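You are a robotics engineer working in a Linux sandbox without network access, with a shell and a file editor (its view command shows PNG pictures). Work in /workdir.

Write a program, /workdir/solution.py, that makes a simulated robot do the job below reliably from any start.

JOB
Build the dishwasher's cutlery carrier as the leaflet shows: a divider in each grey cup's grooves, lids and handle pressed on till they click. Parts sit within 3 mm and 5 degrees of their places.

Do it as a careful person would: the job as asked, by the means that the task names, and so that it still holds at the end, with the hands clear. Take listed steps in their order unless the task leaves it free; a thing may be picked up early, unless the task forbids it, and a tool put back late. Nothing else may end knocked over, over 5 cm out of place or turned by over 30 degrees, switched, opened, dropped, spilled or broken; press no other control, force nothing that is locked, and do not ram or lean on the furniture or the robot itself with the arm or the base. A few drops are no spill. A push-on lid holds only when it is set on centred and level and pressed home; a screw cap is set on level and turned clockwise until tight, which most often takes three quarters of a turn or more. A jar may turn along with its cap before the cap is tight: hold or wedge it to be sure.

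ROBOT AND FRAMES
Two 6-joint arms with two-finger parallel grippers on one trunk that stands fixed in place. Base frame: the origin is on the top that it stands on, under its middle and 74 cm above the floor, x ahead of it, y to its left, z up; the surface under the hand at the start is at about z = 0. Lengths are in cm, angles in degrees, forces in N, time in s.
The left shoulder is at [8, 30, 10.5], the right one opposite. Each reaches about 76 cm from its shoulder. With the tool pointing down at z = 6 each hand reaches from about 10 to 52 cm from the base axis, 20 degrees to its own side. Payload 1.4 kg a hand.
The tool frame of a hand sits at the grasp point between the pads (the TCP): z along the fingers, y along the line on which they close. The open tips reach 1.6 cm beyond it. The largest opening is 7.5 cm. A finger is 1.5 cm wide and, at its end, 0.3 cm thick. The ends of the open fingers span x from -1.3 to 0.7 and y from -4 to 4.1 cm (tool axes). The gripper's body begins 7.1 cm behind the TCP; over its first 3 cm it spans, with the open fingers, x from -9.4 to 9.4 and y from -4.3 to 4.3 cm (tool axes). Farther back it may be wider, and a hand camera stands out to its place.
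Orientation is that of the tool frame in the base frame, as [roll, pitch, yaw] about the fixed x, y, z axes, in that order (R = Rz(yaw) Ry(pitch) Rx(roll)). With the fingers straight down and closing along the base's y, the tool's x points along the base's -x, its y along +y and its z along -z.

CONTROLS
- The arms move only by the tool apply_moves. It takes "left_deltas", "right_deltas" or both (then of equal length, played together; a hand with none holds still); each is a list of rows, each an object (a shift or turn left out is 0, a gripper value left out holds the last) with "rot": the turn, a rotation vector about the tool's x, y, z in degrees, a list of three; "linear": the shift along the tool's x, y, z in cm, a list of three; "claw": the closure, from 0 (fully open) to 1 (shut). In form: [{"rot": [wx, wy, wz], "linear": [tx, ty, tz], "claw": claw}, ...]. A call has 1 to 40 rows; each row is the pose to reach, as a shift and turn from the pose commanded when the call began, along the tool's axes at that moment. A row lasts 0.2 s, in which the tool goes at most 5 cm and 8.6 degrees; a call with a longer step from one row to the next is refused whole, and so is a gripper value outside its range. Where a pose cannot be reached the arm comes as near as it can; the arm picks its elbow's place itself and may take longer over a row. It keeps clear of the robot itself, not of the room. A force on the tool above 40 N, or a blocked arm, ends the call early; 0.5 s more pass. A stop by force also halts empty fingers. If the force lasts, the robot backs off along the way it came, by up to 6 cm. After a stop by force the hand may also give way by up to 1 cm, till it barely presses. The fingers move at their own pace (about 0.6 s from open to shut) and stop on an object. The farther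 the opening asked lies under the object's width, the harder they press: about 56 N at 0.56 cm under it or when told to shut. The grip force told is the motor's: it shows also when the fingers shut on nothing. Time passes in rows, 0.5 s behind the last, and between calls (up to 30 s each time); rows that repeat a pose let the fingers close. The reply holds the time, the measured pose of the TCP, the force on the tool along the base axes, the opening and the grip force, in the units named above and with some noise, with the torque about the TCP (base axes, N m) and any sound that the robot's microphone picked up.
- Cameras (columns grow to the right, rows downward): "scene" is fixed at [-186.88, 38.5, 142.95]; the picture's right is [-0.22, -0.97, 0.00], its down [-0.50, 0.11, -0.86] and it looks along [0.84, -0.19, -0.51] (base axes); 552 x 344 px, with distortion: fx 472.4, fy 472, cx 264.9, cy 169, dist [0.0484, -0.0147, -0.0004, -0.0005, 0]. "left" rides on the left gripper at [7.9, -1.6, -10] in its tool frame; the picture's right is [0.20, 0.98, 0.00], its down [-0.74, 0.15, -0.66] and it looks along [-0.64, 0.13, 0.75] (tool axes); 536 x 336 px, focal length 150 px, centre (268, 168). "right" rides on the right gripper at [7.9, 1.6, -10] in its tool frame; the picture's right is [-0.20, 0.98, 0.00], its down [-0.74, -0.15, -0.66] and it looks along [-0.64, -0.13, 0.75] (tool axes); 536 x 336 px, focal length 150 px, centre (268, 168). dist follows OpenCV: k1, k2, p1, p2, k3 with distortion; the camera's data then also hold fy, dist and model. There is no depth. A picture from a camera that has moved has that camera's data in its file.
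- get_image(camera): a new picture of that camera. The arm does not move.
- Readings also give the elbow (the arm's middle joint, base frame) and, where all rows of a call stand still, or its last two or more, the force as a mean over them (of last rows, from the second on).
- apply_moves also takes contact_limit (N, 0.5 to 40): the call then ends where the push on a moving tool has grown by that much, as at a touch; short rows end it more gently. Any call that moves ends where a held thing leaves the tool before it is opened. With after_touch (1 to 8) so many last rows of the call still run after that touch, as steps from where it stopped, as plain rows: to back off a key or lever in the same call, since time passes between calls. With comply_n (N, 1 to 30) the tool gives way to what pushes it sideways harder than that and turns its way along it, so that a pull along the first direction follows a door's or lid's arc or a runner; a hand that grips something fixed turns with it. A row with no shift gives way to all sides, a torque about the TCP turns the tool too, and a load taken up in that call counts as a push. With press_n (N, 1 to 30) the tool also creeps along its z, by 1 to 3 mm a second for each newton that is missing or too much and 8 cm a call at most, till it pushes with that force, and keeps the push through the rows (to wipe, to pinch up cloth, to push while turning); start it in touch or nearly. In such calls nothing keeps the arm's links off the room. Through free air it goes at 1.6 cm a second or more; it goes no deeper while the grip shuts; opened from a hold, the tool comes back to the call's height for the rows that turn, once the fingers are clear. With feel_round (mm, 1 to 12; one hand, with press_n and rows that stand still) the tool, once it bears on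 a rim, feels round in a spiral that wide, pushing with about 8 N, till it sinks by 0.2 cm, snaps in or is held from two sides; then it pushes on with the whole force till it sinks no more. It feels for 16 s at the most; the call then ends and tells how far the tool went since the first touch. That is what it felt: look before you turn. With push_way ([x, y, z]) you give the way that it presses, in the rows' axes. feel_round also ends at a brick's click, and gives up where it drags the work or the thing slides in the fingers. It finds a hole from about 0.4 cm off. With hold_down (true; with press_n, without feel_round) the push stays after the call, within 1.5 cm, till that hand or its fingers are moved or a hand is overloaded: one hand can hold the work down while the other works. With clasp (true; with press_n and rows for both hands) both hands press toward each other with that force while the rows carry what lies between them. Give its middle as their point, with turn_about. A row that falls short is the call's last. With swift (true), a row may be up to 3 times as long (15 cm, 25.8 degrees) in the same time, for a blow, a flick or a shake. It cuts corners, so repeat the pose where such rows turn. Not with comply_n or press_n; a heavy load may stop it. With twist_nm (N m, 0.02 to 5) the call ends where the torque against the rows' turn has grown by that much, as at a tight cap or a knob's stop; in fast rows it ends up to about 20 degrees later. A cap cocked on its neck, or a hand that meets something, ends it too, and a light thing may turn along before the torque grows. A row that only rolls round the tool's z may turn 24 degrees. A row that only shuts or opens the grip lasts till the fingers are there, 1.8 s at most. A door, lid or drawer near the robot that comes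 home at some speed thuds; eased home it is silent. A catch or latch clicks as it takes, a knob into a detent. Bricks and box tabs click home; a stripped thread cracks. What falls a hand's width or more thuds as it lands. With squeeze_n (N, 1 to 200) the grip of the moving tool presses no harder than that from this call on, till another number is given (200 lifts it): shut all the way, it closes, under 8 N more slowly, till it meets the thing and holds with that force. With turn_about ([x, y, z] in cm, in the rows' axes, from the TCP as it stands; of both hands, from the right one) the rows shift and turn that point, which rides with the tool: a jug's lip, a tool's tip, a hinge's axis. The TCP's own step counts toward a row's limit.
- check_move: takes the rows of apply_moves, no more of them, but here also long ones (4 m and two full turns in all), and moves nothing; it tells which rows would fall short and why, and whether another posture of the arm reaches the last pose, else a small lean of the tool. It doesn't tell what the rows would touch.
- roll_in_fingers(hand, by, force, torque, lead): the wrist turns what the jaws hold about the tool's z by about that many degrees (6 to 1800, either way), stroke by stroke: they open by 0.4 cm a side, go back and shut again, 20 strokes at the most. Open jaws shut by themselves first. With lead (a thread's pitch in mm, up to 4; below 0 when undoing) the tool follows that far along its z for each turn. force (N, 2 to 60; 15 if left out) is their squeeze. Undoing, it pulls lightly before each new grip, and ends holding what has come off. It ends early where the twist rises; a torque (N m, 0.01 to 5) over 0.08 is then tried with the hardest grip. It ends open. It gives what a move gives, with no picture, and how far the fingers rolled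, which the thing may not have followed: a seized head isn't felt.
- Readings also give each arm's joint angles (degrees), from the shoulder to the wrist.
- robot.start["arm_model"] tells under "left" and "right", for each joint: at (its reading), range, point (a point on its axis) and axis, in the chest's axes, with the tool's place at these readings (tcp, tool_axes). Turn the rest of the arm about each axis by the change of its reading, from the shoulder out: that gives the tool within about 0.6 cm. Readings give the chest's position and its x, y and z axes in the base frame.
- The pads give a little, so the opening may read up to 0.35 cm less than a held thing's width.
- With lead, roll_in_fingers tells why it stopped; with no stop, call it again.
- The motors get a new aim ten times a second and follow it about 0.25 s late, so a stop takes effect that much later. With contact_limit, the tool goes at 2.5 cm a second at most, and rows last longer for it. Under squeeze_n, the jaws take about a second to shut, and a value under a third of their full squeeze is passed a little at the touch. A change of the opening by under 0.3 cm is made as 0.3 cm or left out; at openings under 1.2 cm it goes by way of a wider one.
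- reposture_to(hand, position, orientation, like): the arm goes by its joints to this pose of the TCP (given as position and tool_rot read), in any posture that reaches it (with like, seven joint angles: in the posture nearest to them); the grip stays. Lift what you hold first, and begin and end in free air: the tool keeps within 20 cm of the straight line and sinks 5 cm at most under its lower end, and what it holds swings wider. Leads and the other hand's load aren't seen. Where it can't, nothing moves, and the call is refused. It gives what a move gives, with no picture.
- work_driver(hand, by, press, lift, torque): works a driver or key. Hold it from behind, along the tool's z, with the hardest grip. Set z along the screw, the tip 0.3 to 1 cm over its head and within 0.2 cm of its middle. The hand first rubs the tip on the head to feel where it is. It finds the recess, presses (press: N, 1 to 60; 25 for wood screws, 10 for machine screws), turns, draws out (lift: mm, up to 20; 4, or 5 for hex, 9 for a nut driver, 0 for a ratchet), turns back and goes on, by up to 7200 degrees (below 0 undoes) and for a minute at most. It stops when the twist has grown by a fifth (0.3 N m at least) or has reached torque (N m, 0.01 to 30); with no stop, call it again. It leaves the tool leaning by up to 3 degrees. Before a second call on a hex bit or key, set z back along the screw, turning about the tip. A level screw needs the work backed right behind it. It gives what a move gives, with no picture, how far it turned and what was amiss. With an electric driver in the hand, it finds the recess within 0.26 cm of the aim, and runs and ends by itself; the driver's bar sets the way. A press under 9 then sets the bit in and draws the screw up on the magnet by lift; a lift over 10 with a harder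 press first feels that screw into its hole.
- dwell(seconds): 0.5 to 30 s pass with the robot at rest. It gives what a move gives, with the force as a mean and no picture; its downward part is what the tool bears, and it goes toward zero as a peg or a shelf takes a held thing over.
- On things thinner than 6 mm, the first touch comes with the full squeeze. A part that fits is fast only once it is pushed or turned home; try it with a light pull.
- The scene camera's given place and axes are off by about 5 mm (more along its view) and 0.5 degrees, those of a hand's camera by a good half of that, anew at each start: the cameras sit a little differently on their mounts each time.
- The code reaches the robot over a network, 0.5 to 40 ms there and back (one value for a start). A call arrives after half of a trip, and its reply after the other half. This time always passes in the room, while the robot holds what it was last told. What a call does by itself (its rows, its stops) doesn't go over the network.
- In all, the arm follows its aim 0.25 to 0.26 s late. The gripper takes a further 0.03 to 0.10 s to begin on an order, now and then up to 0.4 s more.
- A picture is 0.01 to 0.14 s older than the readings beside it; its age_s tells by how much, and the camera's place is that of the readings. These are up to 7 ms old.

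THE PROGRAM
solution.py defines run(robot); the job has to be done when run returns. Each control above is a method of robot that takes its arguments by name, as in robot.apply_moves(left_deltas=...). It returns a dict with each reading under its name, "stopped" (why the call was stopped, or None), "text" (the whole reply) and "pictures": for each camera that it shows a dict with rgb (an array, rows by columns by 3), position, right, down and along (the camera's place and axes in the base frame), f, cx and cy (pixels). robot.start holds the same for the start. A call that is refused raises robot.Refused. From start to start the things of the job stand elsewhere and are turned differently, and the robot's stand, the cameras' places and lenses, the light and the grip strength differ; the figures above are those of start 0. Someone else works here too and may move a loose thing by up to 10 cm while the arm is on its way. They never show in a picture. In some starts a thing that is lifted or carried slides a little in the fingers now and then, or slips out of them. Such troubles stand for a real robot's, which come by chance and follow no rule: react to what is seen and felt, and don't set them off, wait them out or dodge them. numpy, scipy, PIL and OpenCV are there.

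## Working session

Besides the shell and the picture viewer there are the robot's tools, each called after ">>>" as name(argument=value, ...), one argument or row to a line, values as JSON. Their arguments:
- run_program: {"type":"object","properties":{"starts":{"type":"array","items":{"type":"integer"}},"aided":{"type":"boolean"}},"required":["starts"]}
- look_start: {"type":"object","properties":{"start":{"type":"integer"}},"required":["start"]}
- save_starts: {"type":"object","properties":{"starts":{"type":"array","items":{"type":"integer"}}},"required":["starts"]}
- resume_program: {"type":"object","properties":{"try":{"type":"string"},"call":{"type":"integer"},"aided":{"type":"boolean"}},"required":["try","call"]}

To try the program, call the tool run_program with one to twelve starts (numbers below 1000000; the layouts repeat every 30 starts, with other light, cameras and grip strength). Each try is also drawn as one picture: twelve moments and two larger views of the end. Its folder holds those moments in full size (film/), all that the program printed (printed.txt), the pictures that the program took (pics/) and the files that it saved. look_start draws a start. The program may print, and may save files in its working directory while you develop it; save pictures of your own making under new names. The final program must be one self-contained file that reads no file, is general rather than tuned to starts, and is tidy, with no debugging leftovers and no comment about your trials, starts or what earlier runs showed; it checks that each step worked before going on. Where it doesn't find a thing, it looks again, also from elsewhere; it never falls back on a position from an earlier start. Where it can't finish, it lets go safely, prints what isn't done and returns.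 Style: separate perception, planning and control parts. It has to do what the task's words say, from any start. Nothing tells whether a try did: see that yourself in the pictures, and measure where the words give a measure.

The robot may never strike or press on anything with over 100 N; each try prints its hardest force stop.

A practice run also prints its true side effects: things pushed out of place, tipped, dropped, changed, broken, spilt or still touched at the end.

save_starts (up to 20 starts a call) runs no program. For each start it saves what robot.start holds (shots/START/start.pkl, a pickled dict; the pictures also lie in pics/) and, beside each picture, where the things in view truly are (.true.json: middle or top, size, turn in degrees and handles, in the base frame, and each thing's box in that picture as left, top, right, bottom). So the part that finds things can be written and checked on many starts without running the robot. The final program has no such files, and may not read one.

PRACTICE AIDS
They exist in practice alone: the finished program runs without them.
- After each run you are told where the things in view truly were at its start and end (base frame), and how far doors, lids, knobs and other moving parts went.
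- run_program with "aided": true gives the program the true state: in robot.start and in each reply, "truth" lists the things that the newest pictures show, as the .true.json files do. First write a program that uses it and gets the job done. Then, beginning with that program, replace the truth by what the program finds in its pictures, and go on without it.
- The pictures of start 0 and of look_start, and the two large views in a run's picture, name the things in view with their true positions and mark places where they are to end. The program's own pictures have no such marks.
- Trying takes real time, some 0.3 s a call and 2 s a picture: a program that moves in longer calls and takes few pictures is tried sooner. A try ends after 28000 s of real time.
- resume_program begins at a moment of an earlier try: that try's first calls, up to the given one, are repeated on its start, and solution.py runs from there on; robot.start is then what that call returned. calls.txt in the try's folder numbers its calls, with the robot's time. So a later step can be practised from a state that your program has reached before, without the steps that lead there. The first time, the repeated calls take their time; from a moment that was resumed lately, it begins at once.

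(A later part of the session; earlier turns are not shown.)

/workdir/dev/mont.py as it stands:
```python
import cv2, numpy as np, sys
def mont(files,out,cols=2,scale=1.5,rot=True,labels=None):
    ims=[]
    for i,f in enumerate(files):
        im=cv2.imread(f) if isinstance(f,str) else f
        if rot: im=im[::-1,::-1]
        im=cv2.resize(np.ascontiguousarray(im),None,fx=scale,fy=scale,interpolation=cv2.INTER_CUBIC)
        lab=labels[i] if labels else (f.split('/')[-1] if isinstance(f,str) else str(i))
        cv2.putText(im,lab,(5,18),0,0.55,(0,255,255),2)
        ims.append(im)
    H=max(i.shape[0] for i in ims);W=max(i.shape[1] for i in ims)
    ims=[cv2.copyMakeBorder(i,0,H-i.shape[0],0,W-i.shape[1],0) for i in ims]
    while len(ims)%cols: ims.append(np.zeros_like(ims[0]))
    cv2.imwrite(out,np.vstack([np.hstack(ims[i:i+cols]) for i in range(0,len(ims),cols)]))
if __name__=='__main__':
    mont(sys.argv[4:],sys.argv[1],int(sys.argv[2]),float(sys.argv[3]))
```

View /workdir/dev/m.png

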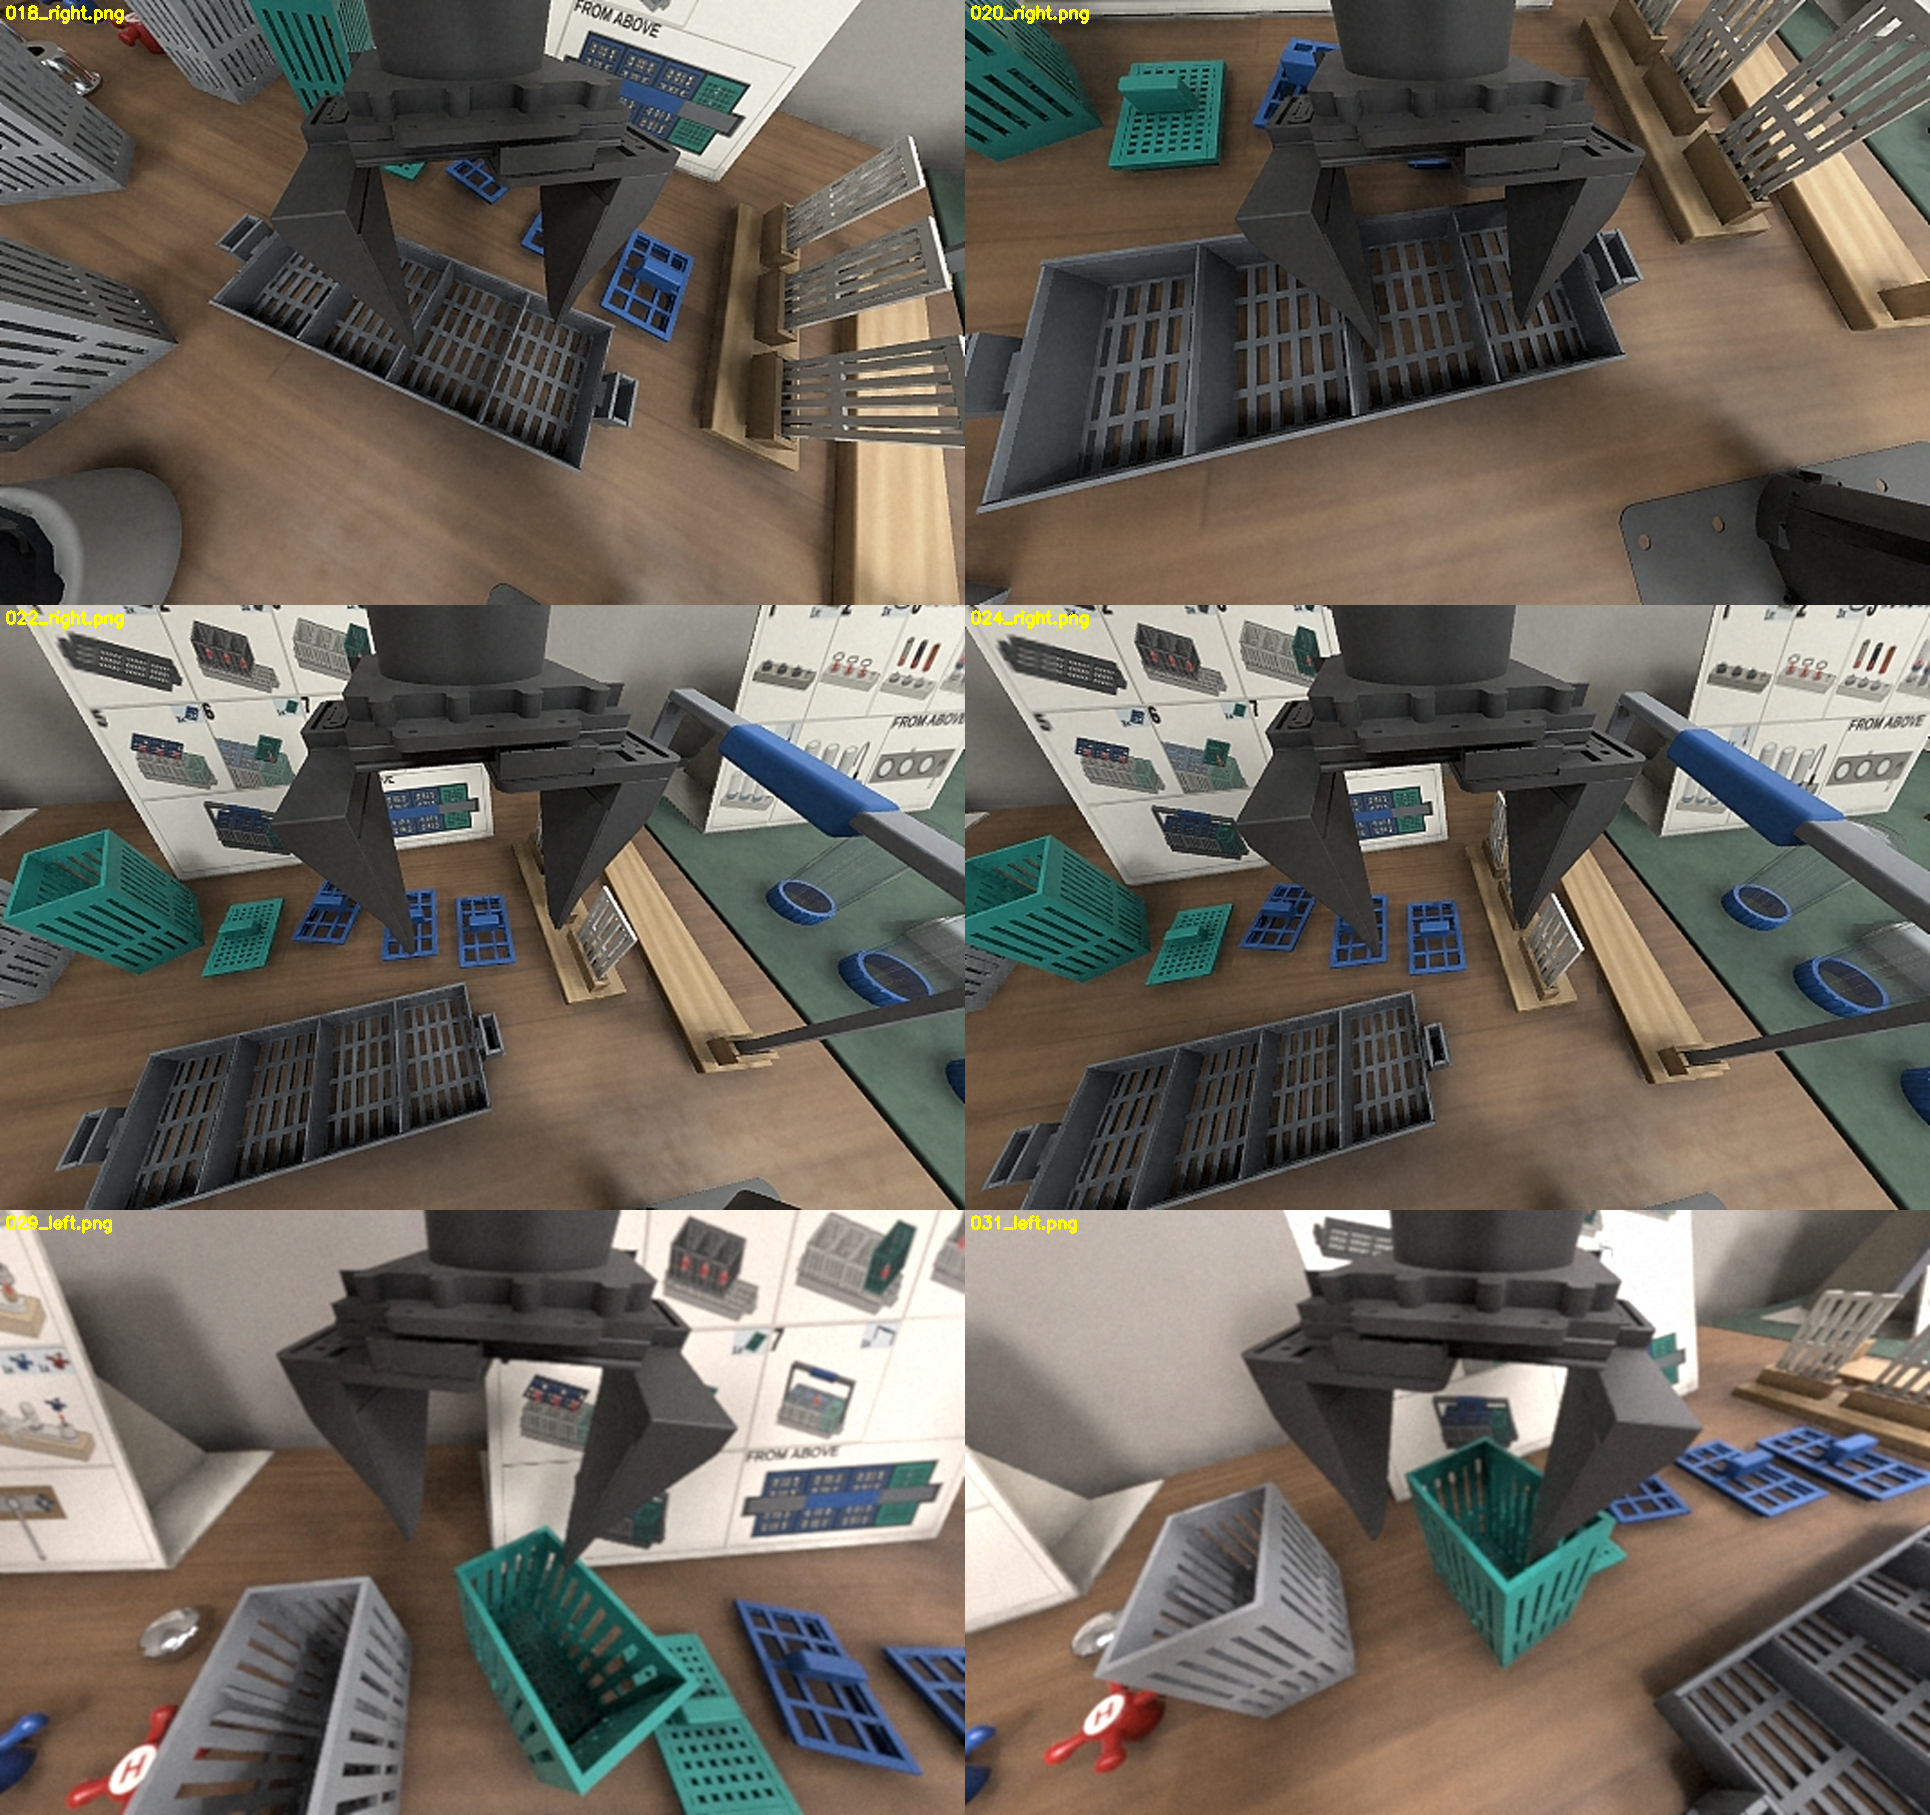

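```bash
cd /workdir; python3 - <<'EOF'
import sys; sys.path.insert(0,'dev')
from mont import mont
mont([f'shots/{s}/pics/000_{c}.png' for s in range(0,30,2) for c in ('left','right')],'dev/m.png',5,0.72,labels=[f'{s}{c}' for s in range(0,30,2) for c in 'LR'])
import pickle, numpy as np
for s in range(30):
    d=pickle.load(open(f'shots/{s}/start.pkl','rb'))
    p=d['pictures']
    print(s,d['left_position'],d['right_position'],d['right_tool_rot'],[ (p[c]['f'],p[c]['cx'],p[c]['cy'],p[c]['rgb'].shape[:2],p[c].get('dist')) for c in ('left','right')], p['scene']['position'],p['scene']['f'])
EOF
```

```text
0 [39.77, 29.63, 12.71] [39.76, -29.63, 12.0] [179.6, -1.0, 179.9] [(150.4, 268.0, 168.0, (336, 536), None), (150.4, 268.0, 168.0, (336, 536), None)] [-186.88   38.5   142.95] 472.4
1 [39.91, 29.69, 12.32] [38.89, -22.0, 12.33] [179.8, -0.6, -180.0] [(150.4, 268.0, 168.0, (336, 536), None), (150.4, 268.0, 168.0, (336, 536), None)] [-163.85   44.91  151.03] 472.4
2 [39.82, 29.7, 10.7] [39.78, -29.65, 12.06] [179.7, -1.6, -180.0] [(150.4, 268.0, 168.0, (336, 536), None), (150.4, 268.0, 168.0, (336, 536), None)] [-143.56 -242.15  122.81] 472.4
3 [39.72, 29.66, 12.76] [39.72, -29.63, 12.09] [179.6, -1.2, -180.0] [(150.4, 268.0, 168.0, (336, 536), None), (150.4, 268.0, 168.0, (336, 536), None)] [-142.33   96.62  119.41] 472.4
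4 [39.8, 29.66, 12.57] [29.97, -24.21, 12.32] [179.7, -0.4, -179.9] [(150.4, 268.0, 168.0, (336, 536), None), (150.4, 268.0, 168.0, (336, 536), None)] [-78.29  79.98 149.91] 472.4
5 [39.83, 29.6, 11.41] [40.02, -29.78, 12.1] [-179.8, -0.8, 179.7] [(150.4, 268.0, 168.0, (336, 536), None), (150.4, 268.0, 168.0, (336, 536), None)] [-114.11   77.71  138.64] 472.4
6 [39.95, 29.65, 11.51] [39.92, -29.66, 12.25] [179.7, -0.9, 179.9] [(150.4, 268.0, 168.0, (336, 536), None), (150.4, 268.0, 168.0, (336, 536), None)] [-168.83 -156.    142.61] 472.4
7 [39.73, 29.62, 11.4] [18.8, -62.66, 12.07] [-179.3, 0.0, 179.8] [(150.4, 268.0, 168.0, (336, 536), None), (150.4, 268.0, 168.0, (336, 536), None)] [-188.27   92.53   81.6 ] 472.4
8 [39.84, 29.71, 11.24] [18.73, -62.34, 12.02] [-179.8, 0.2, 179.9] [(150.4, 268.0, 168.0, (336, 536), None), (150.4, 268.0, 168.0, (336, 536), None)] [-24.96  66.49 141.06] 472.4
9 [39.71, 29.6, 11.01] [8.4, -55.18, 11.71] [-179.8, -0.6, -179.9] [(150.4, 268.0, 168.0, (336, 536), None), (150.4, 268.0, 168.0, (336, 536), None)] [-110.03   83.91  138.59] 472.4
10 [39.84, 29.64, 12.42] [39.85, -29.63, 11.8] [179.6, -0.9, -180.0] [(150.4, 268.0, 168.0, (336, 536), None), (150.4, 268.0, 168.0, (336, 536), None)] [-140.99 -170.58  156.97] 472.4
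11 [39.66, 29.64, 11.2] [39.77, -29.61, 11.9] [179.6, -2.0, -180.0] [(150.4, 268.0, 168.0, (336, 536), None), (150.4, 268.0, 168.0, (336, 536), None)] [-138.12   99.29  116.73] 472.4
12 [39.78, 29.64, 11.49] [39.77, -29.69, 12.11] [179.8, -1.5, 180.0] [(150.4, 268.0, 168.0, (336, 536), None), (150.4, 268.0, 168.0, (336, 536), None)] [-171.12 -272.    149.72] 472.4
13 [29.31, 37.53, 12.75] [38.89, -22.05, 12.41] [179.9, -1.0, 180.0] [(150.4, 268.0, 168.0, (336, 536), None), (150.4, 268.0, 168.0, (336, 536), None)] [-9.29 -1.5  62.59] 273.3
14 [30.65, 29.66, 12.47] [39.72, -29.64, 12.5] [179.7, -1.2, -180.0] [(150.4, 268.0, 168.0, (336, 536), None), (150.4, 268.0, 168.0, (336, 536), None)] [-169.21 -164.67  133.15] 472.4
15 [39.89, 29.7, 10.91] [20.09, -62.08, 11.82] [-179.5, 0.3, -179.7] [(150.4, 268.0, 168.0, (336, 536), None), (150.4, 268.0, 168.0, (336, 536), None)] [-22.24  71.93 144.22] 472.4
16 [39.71, 29.69, 12.74] [39.63, -29.64, 12.11] [179.6, -1.5, -180.0] [(150.4, 268.0, 168.0, (336, 536), None), (150.4, 268.0, 168.0, (336, 536), None)] [-144.3    88.93  130.68] 472.4
17 [39.79, 29.62, 11.83] [39.58, -29.69, 12.5] [179.8, -2.1, 179.9] [(150.4, 268.0, 168.0, (336, 536), None), (150.4, 268.0, 168.0, (336, 536), None)] [-9.07 -2.31 63.05] 229.5
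18 [39.71, 29.68, 11.92] [39.63, -30.19, 12.63] [-179.3, -1.2, 179.9] [(150.4, 268.0, 168.0, (336, 536), None), (150.4, 268.0, 168.0, (336, 536), None)] [-160.24 -310.64  155.1 ] 472.4
19 [39.82, 29.59, 11.24] [39.83, -29.64, 11.88] [179.7, -1.8, 179.9] [(150.4, 268.0, 168.0, (336, 536), None), (150.4, 268.0, 168.0, (336, 536), None)] [-109.93   69.66  145.56] 472.4
20 [39.83, 29.62, 12.69] [39.66, -29.65, 12.03] [179.7, -1.3, 179.9] [(150.4, 268.0, 168.0, (336, 536), None), (150.4, 268.0, 168.0, (336, 536), None)] [-8.61  0.07 63.16] 223.6
21 [39.29, 29.63, 11.36] [18.73, -62.31, 12.01] [-179.8, -0.2, -180.0] [(150.4, 268.0, 168.0, (336, 536), None), (150.4, 268.0, 168.0, (336, 536), None)] [-56.    61.58 156.94] 472.4
22 [39.85, 29.63, 11.22] [39.89, -29.71, 11.87] [179.7, -1.7, 179.9] [(150.4, 268.0, 168.0, (336, 536), None), (150.4, 268.0, 168.0, (336, 536), None)] [-188.57 -176.    120.  ] 472.4
23 [39.88, 29.61, 12.76] [38.48, -22.15, 14.26] [-179.9, -1.8, -179.9] [(150.4, 268.0, 168.0, (336, 536), None), (150.4, 268.0, 168.0, (336, 536), None)] [-196.32   96.08   81.48] 472.4
24 [39.89, 29.64, 12.11] [39.81, -29.61, 11.37] [179.6, -1.0, 180.0] [(150.4, 268.0, 168.0, (336, 536), None), (150.4, 268.0, 168.0, (336, 536), None)] [-10.4   -4.    62.59] 282.8
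25 [39.77, 29.63, 12.4] [39.88, -29.6, 12.35] [179.6, -0.7, 180.0] [(150.4, 268.0, 168.0, (336, 536), None), (150.4, 268.0, 168.0, (336, 536), None)] [-157.28 -238.46  124.41] 472.4
26 [39.78, 29.66, 11.23] [39.94, -29.64, 11.87] [179.7, -1.5, -179.9] [(150.4, 268.0, 168.0, (336, 536), None), (150.4, 268.0, 168.0, (336, 536), None)] [-161.43 -209.45  109.24] 472.4
27 [39.77, 29.67, 11.03] [39.85, -29.63, 11.7] [179.7, -1.7, 179.9] [(150.4, 268.0, 168.0, (336, 536), None), (150.4, 268.0, 168.0, (336, 536), None)] [-141.96 -207.7   115.44] 472.4
28 [39.78, 29.64, 11.26] [8.77, -63.91, 11.92] [179.8, 0.3, 179.9] [(150.4, 268.0, 168.0, (336, 536), None), (150.4, 268.0, 168.0, (336, 536), None)] [-175.31   78.14  108.04] 472.4
29 [39.84, 29.6, 11.5] [18.9, -62.55, 11.98] [179.9, 0.0, 179.9] [(150.4, 268.0, 168.0, (336, 536), None), (150.4, 268.0, 168.0, (336, 536), None)] [-31.82  53.17 155.75] 472.4
```

View /workdir/dev/m.png

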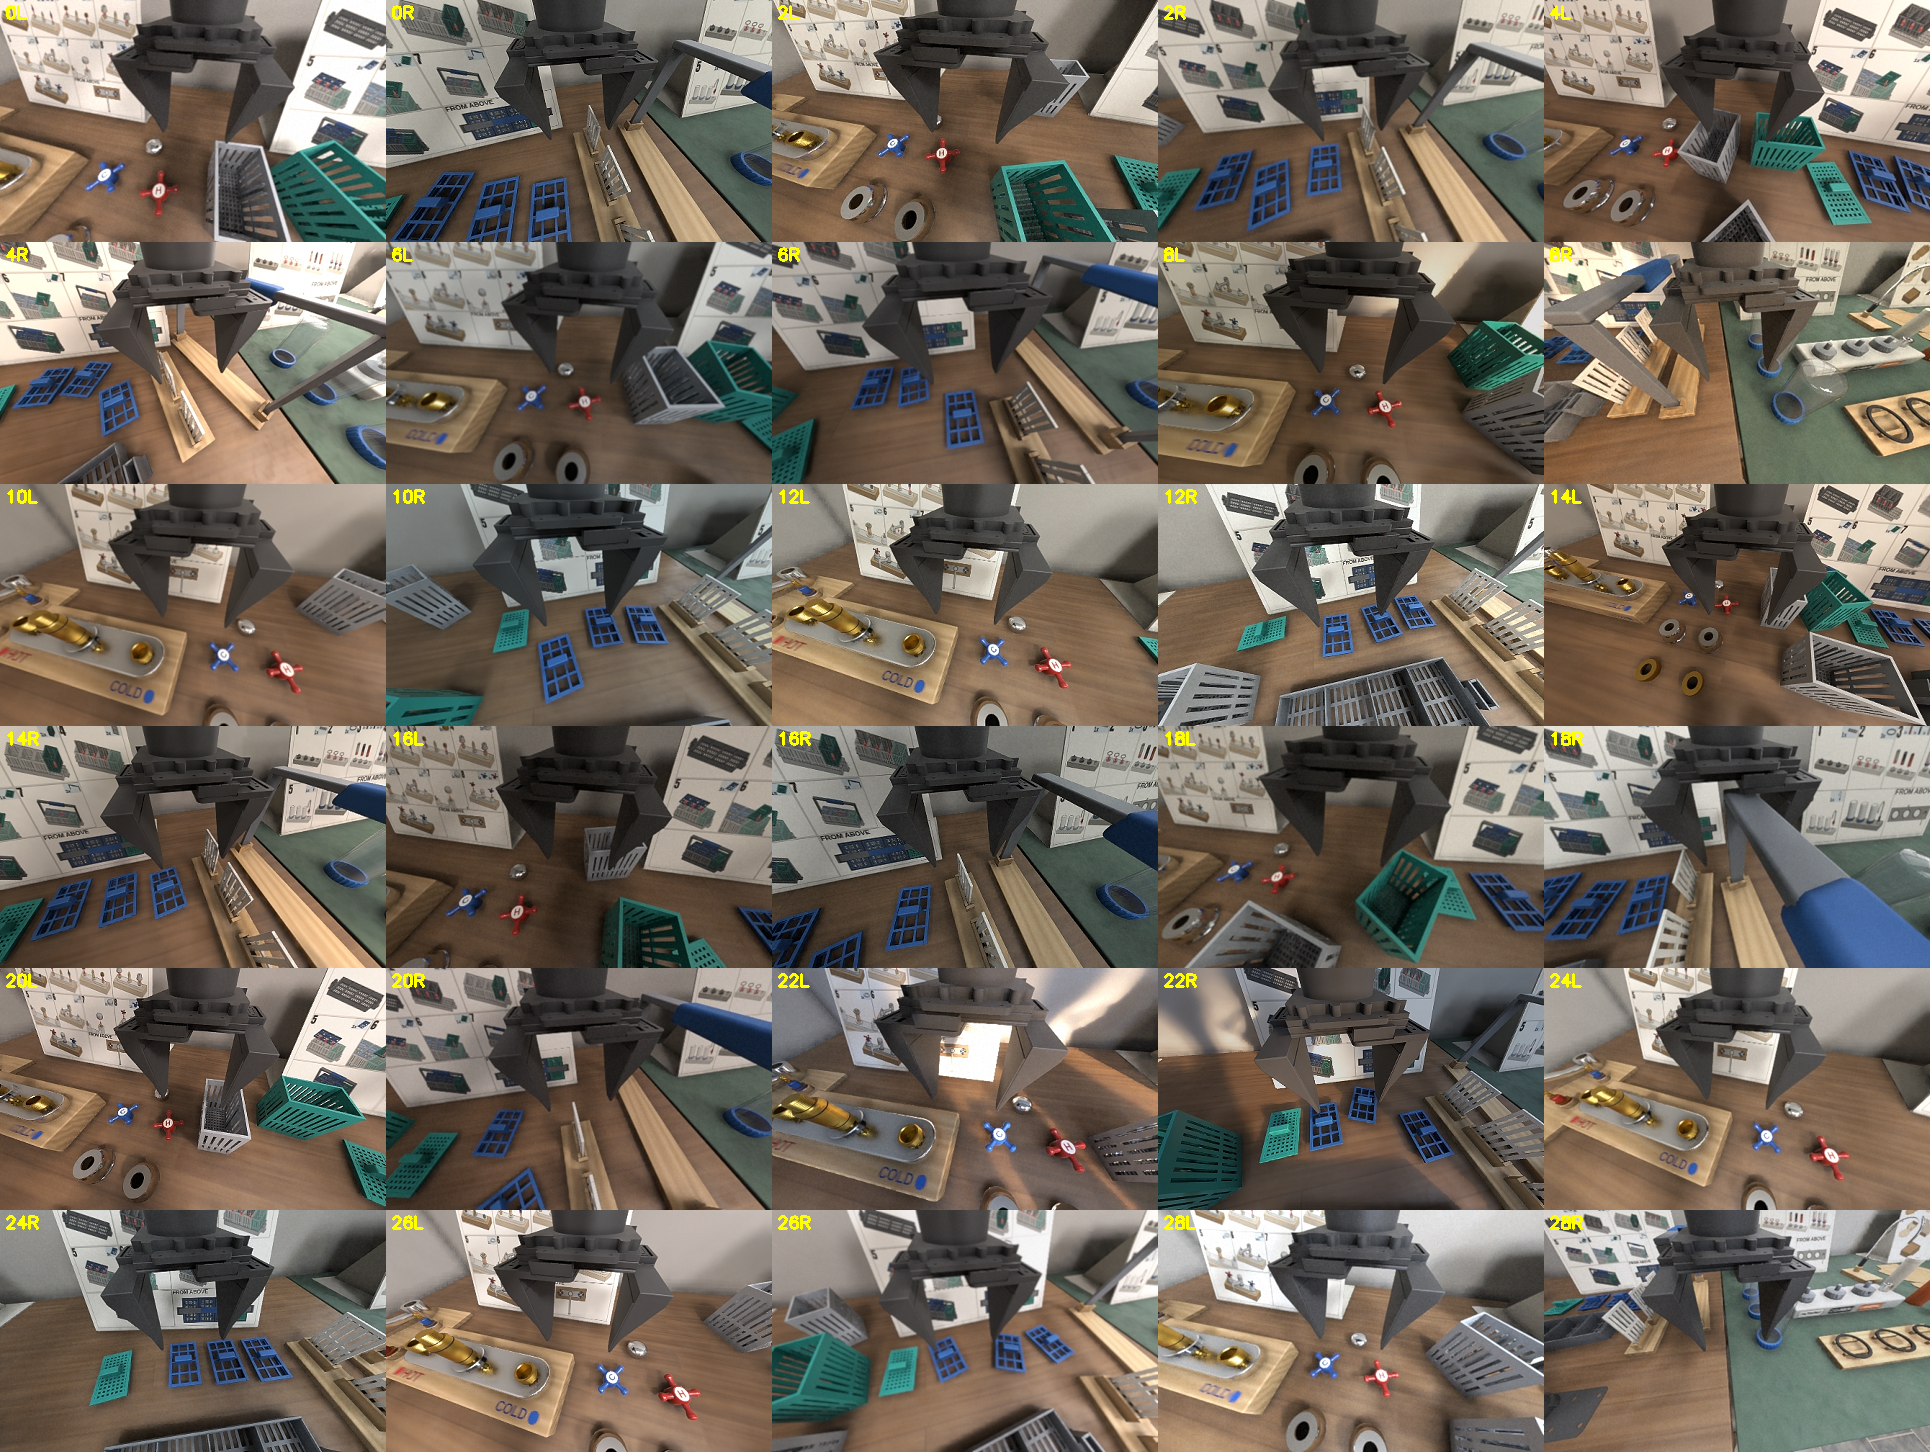

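```bash
cd /workdir; cat > dev/kin0.py <<'EOF'
import numpy as np, pickle
from scipy.spatial.transform import Rotation as Rot
d=pickle.load(open('/workdir/shots/0/start.pkl','rb'))
def fk_model(m,q):
    T=np.eye(4); out=[]
    for j in (0,1,3,4,5,6):
        a=np.array(m['axis'][j]); a/=np.linalg.norm(a); p=np.array(m['point'][j])
        out.append((T[:3,:3]@p+T[:3,3],T[:3,:3]@a))
        R=Rot.from_rotvec(a*np.radians(q[j]-m['at'][j])).as_matrix()
        A=np.eye(4);A[:3,:3]=R;A[:3,3]=p-R@p
        T=T@A
    E=np.eye(4);E[:3,:3]=np.array(m['tool_axes']).T;E[:3,3]=m['tcp']
    return T@E,out
np.set_printoptions(precision=3,suppress=True)
for s in (0,7,13):
  d=pickle.load(open(f'/workdir/shots/{s}/start.pkl','rb'))
  for h in ('left','right'):
    T,o=fk_model(d['arm_model'][h],[0,0,0,90,0,90,0])
    print(s,h);print(T[:3]);print(np.array([np.r_[p,a] for p,a in o]))
L=pickle.load(open('/workdir/runs/004_start0/log.pkl','rb'))
d=pickle.load(open(f'/workdir/shots/0/start.pkl','rb'))
for r in L[::2]:
    T,_=fk_model(d['arm_model']['right'],r['right_joint angles'])
    Rr=Rot.from_euler('xyz',r['right_tool_rot'],degrees=True).as_matrix()
    print(T[:3,3]+[0,0,10.49]-r['right_position'],Rot.from_matrix(Rr.T@T[:3,:3]).as_rotvec(degrees=True))
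for a,b in zip(L[::2],L[1::2]):
    for h,p in b['pictures'].items():
        Rr=Rot.from_euler('xyz',a[h+'_tool_rot'],degrees=True).as_matrix()
        print(h,Rr.T@(p['position']-a[h+'_position']),Rr.T@p['right'],Rr.T@p['down'],Rr.T@p['along'],p['age_s'])
EOF
python3 dev/kin0.py
```

```text
0 left
[[-0.    -0.     1.    56.53 ]
 [-0.     1.     0.    29.999]
 [-1.    -0.     0.    28.008]]
[[ 6.    30.    -4.09   0.     0.    -1.   ]
 [ 8.    29.993 -0.    -0.     1.     0.   ]
 [ 7.993 29.999 26.405 -0.     1.     0.   ]
 [32.494 29.996 32.404 -0.     1.     0.   ]
 [39.894 30.001 36.357  0.    -0.     1.   ]
 [43.426 29.998 32.409 -1.    -0.    -0.   ]]
0 right
[[  0.      0.      1.     56.528]
 [  0.      1.     -0.    -30.005]
 [ -1.     -0.     -0.     28.011]]
[[  6.    -30.     -4.09    0.      0.      1.   ]
 [  8.    -29.993   0.      0.      1.      0.   ]
 [  8.002 -29.996  26.402   0.      1.     -0.   ]
 [ 32.493 -29.999  32.405   0.      1.     -0.   ]
 [ 39.893 -30.003  36.36    0.     -0.     -1.   ]
 [ 43.425 -30.004  32.413   1.     -0.     -0.   ]]
7 left
[[-0.    -0.     1.    56.521]
 [-0.     1.     0.    30.003]
 [-1.    -0.    -0.    27.993]]
[[ 6.    30.    -4.09   0.     0.    -1.   ]
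 [ 8.    29.995  0.    -0.     1.     0.   ]
 [ 7.998 30.001 26.403 -0.     1.    -0.   ]
 [32.496 30.    32.397 -0.     1.    -0.   ]
 [39.898 29.998 36.347  0.     0.     1.   ]
 [43.429 30.006 32.398 -1.    -0.     0.   ]]
7 right
[[  0.      0.      1.     56.53 ]
 [  0.      1.     -0.    -30.002]
 [ -1.      0.      0.     28.013]]
[[  6.    -30.     -4.09    0.      0.      1.   ]
 [  8.004 -29.997   0.      0.      1.      0.   ]
 [  7.999 -29.999  26.402   0.      1.      0.   ]
 [ 32.499 -29.996  32.406   0.      1.     -0.   ]
 [ 39.903 -29.999  36.351   0.      0.     -1.   ]
 [ 43.43  -30.007  32.406   1.     -0.      0.   ]]
13 left
[[-0.     0.     1.    56.531]
 [ 0.     1.    -0.    29.998]
 [-1.     0.    -0.    28.002]]
[[ 6.    30.    -4.09   0.     0.    -1.   ]
 [ 8.001 29.999  0.     0.     1.     0.   ]
 [ 8.002 30.002 26.399  0.     1.    -0.   ]
 [32.498 29.992 32.402  0.     1.     0.   ]
 [39.904 29.996 36.355  0.    -0.     1.   ]
 [43.429 29.999 32.408 -1.     0.     0.   ]]
13 right
[[  0.      0.      1.     56.527]
 [  0.      1.     -0.    -30.001]
 [ -1.      0.      0.     28.007]]
[[  6.    -30.     -4.09    0.      0.      1.   ]
 [  8.004 -29.995   0.     -0.      1.      0.   ]
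 [  7.999 -29.996  26.402  -0.      1.      0.   ]
 [ 32.5   -29.998  32.404  -0.      1.      0.   ]
 [ 39.898 -30.001  36.356   0.      0.     -1.   ]
 [ 43.432 -29.997  32.399   1.     -0.      0.   ]]
[-0.003 -0.021 -0.007] [0.011 0.103 0.004]
[-0.008  0.008 -0.03 ] [0.006 0.003 0.004]
[ 0.006  0.037 -0.021] [ 0.002 -0.067 -0.062]
[ 0.003  0.011 -0.022] [ 0.074 -0.031  0.013]
[-0.014 -0.052 -0.017] [ 0.016  0.08  -0.031]
[ 0.016 -0.011 -0.016] [-0.058  0.011  0.018]
[-0.011 -0.004 -0.   ] [-0.051  0.079  0.08 ]
[-0.012  0.001 -0.035] [ 0.043  0.076 -0.017]
[-0.002  0.006 -0.029] [-0.034 -0.003  0.035]
[ 0.021  0.008 -0.017] [-0.073 -0.041  0.064]
[-0.047 -0.042 -0.013] [0.07  0.1   0.053]
[-0.019 -0.01  -0.034] [ 0.061  0.004 -0.05 ]
[-0.023 -0.011  0.01 ] [ 0.061  0.004 -0.05 ]
[-0.012 -0.033 -0.   ] [0.051 0.002 0.049]
left [  7.89   -1.623 -10.027] [0.203 0.979 0.001] [-0.738  0.154 -0.657] [-0.643  0.133  0.754] 0.021
right [ 7.97   1.63  -9.993] [-0.203  0.979  0.   ] [-0.739 -0.153 -0.657] [-0.643 -0.134  0.754] 0.026
right [  7.966   1.707 -10.021] [-0.204  0.979  0.001] [-0.738 -0.153 -0.657] [-0.643 -0.135  0.754] 0.021
right [  7.939   1.664 -10.023] [-0.204  0.979  0.001] [-0.738 -0.153 -0.657] [-0.643 -0.135  0.754] 0.023
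right [  7.939   1.625 -10.073] [-0.203  0.979  0.   ] [-0.739 -0.153 -0.656] [-0.643 -0.133  0.754] 0.047
right [  7.933   1.616 -10.034] [-0.203  0.979  0.   ] [-0.738 -0.153 -0.657] [-0.643 -0.133  0.754] 0.04
right [  7.936   1.693 -10.039] [-0.204  0.979 -0.   ] [-0.739 -0.154 -0.656] [-0.642 -0.134  0.755] 0.025
right [  7.922   1.735 -10.011] [-0.204  0.979  0.001] [-0.738 -0.153 -0.657] [-0.643 -0.135  0.754] 0.017
right [ 7.935  1.624 -9.964] [-0.204  0.979 -0.   ] [-0.738 -0.153 -0.657] [-0.644 -0.134  0.754] 0.035
right [  7.93    1.658 -10.023] [-0.203  0.979  0.   ] [-0.739 -0.153 -0.657] [-0.643 -0.134  0.754] 0.03
right [  7.967   1.639 -10.021] [-0.203  0.979  0.001] [-0.739 -0.153 -0.656] [-0.643 -0.134  0.754] 0.02
left [  7.885  -1.65  -10.032] [0.203 0.979 0.001] [-0.738  0.154 -0.657] [-0.644  0.133  0.754] 0.023
left [  7.859  -1.621 -10.076] [0.203 0.979 0.   ] [-0.739  0.153 -0.656] [-0.642  0.133  0.755] 0.039
left [  7.904  -1.596 -10.014] [0.202 0.979 0.   ] [-0.739  0.153 -0.656] [-0.643  0.133  0.754] 0.031
```

```bash
cd /workdir; cat > dev/kin.py <<'EOF'
import numpy as np
from scipy.spatial.transform import Rotation as Rot
def rot(axis,deg):
    c,s=np.cos(np.radians(deg)),np.sin(np.radians(deg)); T=np.eye(4); i,j=[(1,2),(2,0),(0,1)]['xyz'.index(axis)]
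    T[i,i]=T[j,j]=c;T[i,j]=-s;T[j,i]=s;return T
def shift(x,y,z):
    T=np.eye(4);T[:3,3]=x,y,z;return T
SIDE={'left':1,'right':-1}
LO=np.array([-148,-88,2,-88,2,-118.]);HI=np.array([173,118,175,88,178,118.])
TOOL=np.array([[0,0,1,16.63],[0,1,0,0],[-1,0,0,-4.4],[0,0,0,1.]])
def fk(h,q,all=False):
    s=SIDE[h]
    A=shift(6,30*s,10.49)@rot('z',-s*q[0])
    B=A@shift(2,0,0)@rot('y',q[1])
    C=B@shift(0,0,26.4)@rot('y',q[2]-90)
    D=C@shift(24.5,0,6)@rot('y',q[3])
    E=D@shift(7.4,0,0)@rot('z',s*(q[4]-90))
    F=E@rot('x',-s*q[5])
    return (A,B,C,D,E,F,F@TOOL) if all else F@TOOL
FORE=np.hypot(24.5,6);FA=np.degrees(np.arctan2(6,24.5))
def ik(h,T):
    s=SIDE[h];F=T@np.linalg.inv(TOOL)
    w=F[:3,3]-[6,30*s,10.49]
    az=np.degrees(np.arctan2(w[1],w[0]))
    R=rot('z',-az)[:3,:3]@F[:3,:3]
    side=np.degrees(np.arcsin(R[1,0])); pitch=np.degrees(np.arctan2(-R[2,0],R[0,0]))
    if pitch<-90:pitch+=360
    M=(rot('y',pitch)@rot('z',side))[:3,:3].T@R
    roll=np.degrees(np.arctan2(M[2,1],M[1,1]))
    r=np.hypot(w[0],w[1])-2-7.4*np.cos(np.radians(pitch)); z=w[2]+7.4*np.sin(np.radians(pitch))
    d=np.hypot(r,z); c=(26.4**2+FORE**2-d*d)/(2*26.4*FORE)
    if abs(c)>=1: return None
    bend=180-np.degrees(np.arccos(c))
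    q2=np.degrees(np.arctan2(r,z)-np.arccos(np.clip((26.4**2+d*d-FORE**2)/(2*26.4*d),-1,1)))
    q3=bend+FA
    q4=pitch-q2-(q3-90)
    return np.array([-s*az,q2,q3,q4,90+s*side,-s*roll])
def margin(q): return -99 if q is None else min((q-LO).min(),(HI-q).min())
def down(p,yaw=0,pitch=0,roll=0):
    T=np.eye(4); T[:3,:3]=Rot.from_euler('ZYX',[yaw,-pitch,roll],degrees=True).as_matrix()@np.diag([-1.,1,-1]); T[:3,3]=p; return T
if __name__=='__main__':
    np.set_printoptions(precision=2,suppress=True,linewidth=200)
    import pickle
    L=pickle.load(open('/workdir/runs/004_start0/log.pkl','rb'))
    for r in L[::4]:
      for h in SIDE:
        q=np.delete(r[h+'_joint angles'],2);T=fk(h,q);print(T[:3,3]-r[h+'_position'],ik(h,T)-q)
    print('max z by r (from J1) and outward pitch')
    for r in range(10,66,5):
        row=[]
        for p in (-20,-10,0,10,20,30,45,60):
            zs=[z for z in np.arange(0,50,.5) if margin(ik('right',down([6+r,-30,z],0,p)))>2]
            row.append('%4.1f-%4.1f'%(min(zs),max(zs)) if zs else '    --   ')
        print(r,row)
    for yaw in (90,-90):
      for z in (12,16,22):
        print('right arm yaw',yaw,'z',z,'min pitch along y')
        for x in range(36,10,-4):
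            row=[]
            for y in range(10,-50,-4):
                ps=[p for p in sorted(range(-70,71,5),key=abs) if margin(ik('right',down([x,y,z],yaw,p)))>3]
                row.append('%3d'%ps[0] if ps else '  .')
            print(x,' '.join(row))
        print('  ',' '.join('%3d'%y for y in range(10,-50,-4)))
EOF
python3 dev/kin.py
```

```text
[-0.    0.01 -0.05] [ 0.  0. -0.  0.  0.  0.]
[-0.   -0.02 -0.01] [ 0.  0.  0. -0.  0.  0.]
[-0.03  0.02 -0.02] [-0.  0.  0. -0.  0. -0.]
[ 0.    0.04 -0.02] [0. 0. 0. 0. 0. 0.]
[-0.02  0.02 -0.02] [-0.  0.  0. -0.  0. -0.]
[-0.02 -0.05 -0.01] [-0.  0. -0.  0.  0. -0.]
[-0.02  0.02 -0.02] [-0.  0.  0. -0.  0. -0.]
[-0.01 -0.   -0.  ] [ 0.  0. -0. -0.  0. -0.]
[-0.02  0.01 -0.02] [-0.  0.  0. -0.  0. -0.]
[-0.    0.01 -0.03] [-0.  0. -0.  0.  0. -0.]
[ 0.01 -0.02  0.02] [0. 0. 0. 0. 0. 0.]
[-0.05 -0.04 -0.01] [ 0. -0.  0. -0.  0.  0.]
[ 0.03  0.02 -0.  ] [ 0.  0. -0.  0.  0. -0.]
[-0.02 -0.01  0.01] [-0.  0.  0. -0.  0. -0.]
max z by r (from J1) and outward pitch
10 [' 0.0-10.5', ' 0.0-12.0', ' 0.0-14.0', ' 0.0-15.5', ' 0.0-18.0', ' 0.0-21.0', ' 7.0-27.5', '    --   ']
15 [' 0.0-11.0', ' 0.0-13.5', ' 0.0-16.0', ' 0.0-18.5', ' 0.0-21.5', ' 0.0-25.5', ' 0.0-32.0', '11.0-40.0']
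20 [' 0.0-10.5', ' 0.0-13.5', ' 0.0-17.0', ' 0.0-20.0', ' 0.0-24.0', ' 0.0-28.0', ' 0.0-35.0', ' 4.5-43.0']
25 [' 0.0- 9.0', ' 0.0-13.0', ' 0.0-17.0', ' 0.0-20.5', ' 0.0-25.0', ' 0.0-29.5', ' 0.0-36.5', ' 3.0-44.0']
30 [' 0.0- 6.0', ' 0.0-11.0', ' 0.0-16.0', ' 0.0-20.5', ' 0.0-25.0', ' 0.0-30.0', ' 0.0-37.0', ' 0.0-44.5']
35 [' 0.0- 1.5', ' 0.0- 8.0', ' 0.0-13.5', ' 0.0-19.0', ' 0.0-24.0', ' 0.0-29.0', ' 0.0-36.5', ' 0.0-44.0']
40 ['    --   ', ' 0.0- 3.0', ' 0.0-10.0', ' 0.0-16.5', ' 0.0-22.0', ' 0.0-27.5', ' 0.0-35.5', ' 0.0-42.5']
45 ['    --   ', '    --   ', ' 0.0- 4.0', ' 0.0-12.0', ' 0.0-19.0', ' 0.0-25.0', ' 0.0-33.0', ' 0.0-40.0']
50 ['    --   ', '    --   ', '    --   ', ' 0.0- 4.5', ' 0.0-13.0', ' 0.0-20.0', ' 0.0-29.0', ' 0.0-37.0']
55 ['    --   ', '    --   ', '    --   ', '    --   ', ' 0.0- 2.5', ' 0.0-13.0', ' 0.0-24.0', ' 0.0-33.0']
60 ['    --   ', '    --   ', '    --   ', '    --   ', '    --   ', ' 0.0- 1.0', ' 0.0-17.0', ' 0.0-28.0']
65 ['    --   ', '    --   ', '    --   ', '    --   ', '    --   ', '    --   ', ' 0.0- 6.0', ' 0.0-21.0']
right arm yaw 90 z 12 min pitch along y
36  25  15  10   5   0   0   0   0   0   0   0   0   0   0   0
32  20  10   5   0   0   0   0   0   0   0   0   0   0   0   0
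28  15  10   5   0   0   0   0   0   0   0   0   0   0   0  -5
24  10   5   0   0   0   0   0   0   0   0   0   0   0   0 -15
20  10   5   0   0   0   0   0   0   0   0   0   0   0  -5 -25
16   5   0   0   0   0   0   0   0   0   0   .   .   . -15 -30
12   5   0   0   0   0   0   0   0   0   .   .   .   . -20 -40
    10   6   2  -2  -6 -10 -14 -18 -22 -26 -30 -34 -38 -42 -46
right arm yaw 90 z 16 min pitch along y
36  30  25  20  15  10  10   5   5   0   0   0   0   0   0   0
32  25  20  15  10  10   5   5   0   0   0   0   0   0   0   0
28  20  15  10  10   5   0   0   0   0   0   0   0   0   0  -5
24  15  15  10   5   5   0   0   0   0   5   .   . -10  -5 -15
20  15  10   5   5   0   0   0   0   5   .   .   .   . -10 -25
16  15  10   5   5   0   0   0   5  15   .   .   .   .   . -30
12  10  10   5   0   0   0   0  10   .   .   .   .   .   . -40
    10   6   2  -2  -6 -10 -14 -18 -22 -26 -30 -34 -38 -42 -46
right arm yaw 90 z 22 min pitch along y
36  40  35  35  30  30  30  35   .   .   .   .   .   . -45 -30
32  35  30  30  25  25  25  30   .   .   .   .   .   . -50 -25
28  30  25  25  25  20  25  25   .   .   .   .   .   .   . -25
24  30  25  20  20  20  20  25   .   .   .   .   .   .   . -30
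20  25  20  20  20  20  20  25   .   .   .   .   .   .   . -35
16  25  20  20  15  15  20  25   .   .   .   .   .   .   .   .
12  25  20  15  15  15  20  25  35   .   .   .   .   .   .   .
    10   6   2  -2  -6 -10 -14 -18 -22 -26 -30 -34 -38 -42 -46
right arm yaw -90 z 12 min pitch along y
36   .   .   .   . -30 -10   0   0   0   0   0   0   0   0   0
32   .   .   .   .   . -15   0   0   0   0   0   0   0   0   0
28   .   .   .   .   . -25  -5   0   0   0   0   0   0   0   0
24   .   .   .   .   . -35 -15   0   0   0   0   0   0   0   0
20   .   .   .   .   .   . -25  -5   0   0   0   0   0   0   0
16   .   .   .   .   .   . -30 -15   .   .   .   0   0   0   0
12   .   .   .   .   .   . -40 -20   .   .   .   .   0   0   0
    10   6   2  -2  -6 -10 -14 -18 -22 -26 -30 -34 -38 -42 -46
right arm yaw -90 z 16 min pitch along y
36   .   .   .   . -30 -10   0   0   0   0   0   0   0   5   5
32   .   .   .   .   . -15   0   0   0   0   0   0   0   0   5
28   .   .   .   .   . -25  -5   0   0   0   0   0   0   0   0
24   .   .   .   .   . -35 -15  -5 -10   .   .   5   0   0   0
20   .   .   .   .   .   . -25 -10   .   .   .   .   5   0   0
16   .   .   .   .   .   . -30   .   .   .   .   .  15   5   0
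12   .   .   .   .   .   . -40   .   .   .   .   .   .  10   0
    10   6   2  -2  -6 -10 -14 -18 -22 -26 -30 -34 -38 -42 -46
right arm yaw -90 z 22 min pitch along y
36   .   .   .   . -30 -25 -30 -45   .   .   .   .   .   .  35
32   .   .   .   .   . -20 -25 -50   .   .   .   .   .   .  30
28   .   .   .   .   . -25 -25   .   .   .   .   .   .   .  25
24   .   .   .   .   . -35 -30   .   .   .   .   .   .   .  25
20   .   .   .   .   .   . -35   .   .   .   .   .   .   .  25
16   .   .   .   .   .   .   .   .   .   .   .   .   .   .  25
12   .   .   .   .   .   .   .   .   .   .   .   .   .  35  25
    10   6   2  -2  -6 -10 -14 -18 -22 -26 -30 -34 -38 -42 -46
```

```bash
cd /workdir; cat > dev/expl.py <<'EOF'
import numpy as np, pickle, time
from kin import *
LOG=[]
def lookat(h,cam,target,roll_az=None,v=0):
    """tool pose whose camera is at cam and sees target, the camera's side of the hand being toward azimuth opposite to roll_az"""
    pass
CAM={h:np.array([[s*.2035,-.7385,-.643,7.92],[.979,s*.1535,s*.1337,-s*1.64],[0,-.6566,.7542,-10.02],[0,0,0,1]]) for h,s in SIDE.items()}
class Arm:
    def __init__(s,robot,h):
        s.r=robot; s.h=h; s.rep=robot.start; s.cmd=s.pose()
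    def q(s): return np.delete(s.rep[s.h+'_joint angles'],2)
    def pose(s):
        T=np.eye(4); T[:3,:3]=Rot.from_euler('xyz',s.rep[s.h+'_tool_rot'],degrees=True).as_matrix(); T[:3,3]=s.rep[s.h+'_position']; return T
    def rows(s,poses,claw=None):
        out=[]
        for T in poses:
            D=np.linalg.inv(s.cmd)@T
            r={'rot':[float(v) for v in Rot.from_matrix(D[:3,:3]).as_rotvec(degrees=True)],'linear':[float(v) for v in D[:3,3]]}
            if claw is not None: r['claw']=claw
            out.append(r)
        return out
    def play(s,poses,claw=None,**kw):
        for i in range(0,len(poses),40):
            t0=time.time()
            s.rep=s.r.apply_moves(**{s.h+'_deltas':s.rows(poses[i:i+40],claw)},**kw)
            s.cmd=poses[i:i+40][-1]
            LOG.append(dict(kind='move',h=s.h,cmd=s.cmd.copy(),rep=s.rep,dt=time.time()-t0))
            extra=[l for l in s.rep['text'].split('\n') if not l.startswith(('t:','left_','right_','chest','left joints allow','right joints allow','stops so'))]
            if extra: print(extra)
            if s.rep['stopped']: s.cmd=s.pose(); break
        return s.rep
    def go(s,T,claw=None,hold=0,step=3,**kw):
        a,b=ik(s.h,s.cmd),ik(s.h,T)
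        if margin(b)<1: print('unreachable',T[:3,3],b); return None
        a=np.clip(a,LO+.5,HI-.5)
        n=1
        while True:
            P=[s.cmd]+[fk(s.h,a+(b-a)*k/n) for k in range(1,n+1)]
            if all(np.linalg.norm(p[:3,3]-q[:3,3])<step and Rot.from_matrix(p[:3,:3].T@q[:3,:3]).magnitude()<np.radians(7) for p,q in zip(P,P[1:])): break
            n+=1
        return s.play(P[1:]+[T]*hold,claw,**kw)
    def line(s,T,claw=None,hold=0,step=3,**kw):
        D=np.linalg.inv(s.cmd)@T; rv=Rot.from_matrix(D[:3,:3]).as_rotvec()
        n=int(max(1,np.ceil(np.linalg.norm(D[:3,3])/step),np.ceil(np.degrees(np.linalg.norm(rv))/7)))
        P=[]
        for k in range(1,n+1):
            E=np.eye(4);E[:3,:3]=Rot.from_rotvec(rv*k/n).as_matrix();E[:3,3]=D[:3,3]*k/n;P.append(s.cmd@E)
        if min(margin(ik(s.h,p)) for p in P)<.5: print('unreachable line',T[:3,3]); return None
        return s.play(P+[T]*hold,claw,**kw)
    def look(s,tag=''):
        t0=time.time()
        r=s.r.get_image(camera=s.h)
        LOG.append(dict(kind='pic',h=s.h,tag=tag,pic=r['pictures'][s.h],truth=r.get('truth'),rep=s.rep,cmd=s.cmd.copy(),dt=time.time()-t0))
        return r
def save(): pickle.dump(LOG,open('log.pkl','wb'))
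EOF
cat > solution.py <<'EOF'
import sys; sys.path.insert(0,'/workdir/dev')
from expl import *
def run(robot):
    L,R=Arm(robot,'left'),Arm(robot,'right')
    r=robot.check_move(right_deltas=[{'linear':[0,0,-10]}]); print(r)
    r=robot.check_move(right_deltas=[{'linear':[0,0,1]}]); print(r)
    def see(A,p,yaw,pitch,roll=0,tag='',claw=None):
        if A.go(down(p,yaw,pitch,roll),hold=2,claw=claw): A.look(tag)
    L.line(down([40,30,22],0,30)); R.line(down([40,-27,22],0,30))
    # hands seen by each other
    L.go(down([28,12,24],-60,30))
    see(R,[26,-14,24],60,35,tag='hand')
    L.go(down([30,10,24],0,30,25))
    R.look('hand')
    L.go(down([30,10,24],-120,20,-25),claw=1)
    R.look('hand')
    see(L,[28,12,24],-60,30,tag='hand',claw=0)
    L.go(down([36,30,24],0,30))
    # frame
    see(R,[24,-12,16],45,5,tag='frame')
    see(R,[29,-9,8],0,-10,tag='frame')
    R.line(down([29,-9,10],0,-10))
    see(R,[29,-17,7],0,-10,tag='frame')
    see(R,[28,-22,6],0,-10,tag='frame')
    see(R,[21,-16,8],90,0,tag='frame')
    see(R,[21,-5,8],90,0,tag='frame')
    see(R,[21,5,8],90,5,tag='frame')
    R.line(down([21,0,14],90,5))
    see(R,[28,0,9],30,-5,tag='frame')
    # lids
    see(R,[35,-8,8],30,0,tag='lid')
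    see(R,[41,-15,6],0,0,tag='lid')
    see(R,[43,-7,6],20,5,tag='lid')
    see(R,[41,2,6],30,10,tag='lid')
    see(R,[36,-4,6],90,10,tag='lid')
    see(R,[35,-12,6],90,0,tag='lid')
    # dividers, handle
    see(R,[28,-20,12],0,0,tag='div')
    see(R,[28,-25,9],-45,0,tag='div')
    see(R,[27,-25,7],-80,0,tag='div')
    R.line(down([27,-22,15],-45,0))
    see(R,[27,-30,17],-60,10,tag='handle')
    R.go(down([30,-25,22],0,25))
    see(R,[30,-43,27],-20,30,tag='handle')
    see(R,[20,-39,23],-30,30,tag='handle')
    # fingers at several openings
    R.go(down([30,-43,27],-20,30))
    R.go(down([30,-15,25],30,30))
    for c in (0,.25,.5,.75,1): R.play([R.cmd]*4,claw=c); R.look('finger')
    # cups
    see(L,[40,24,14],0,0,tag='cup')
    see(L,[30,26,14],0,0,tag='cup')
    see(L,[22,20,14],-45,0,tag='cup')
    see(L,[24,30,13],45,-10,tag='cup')
    save()
EOF
```

```text
(no output)
```

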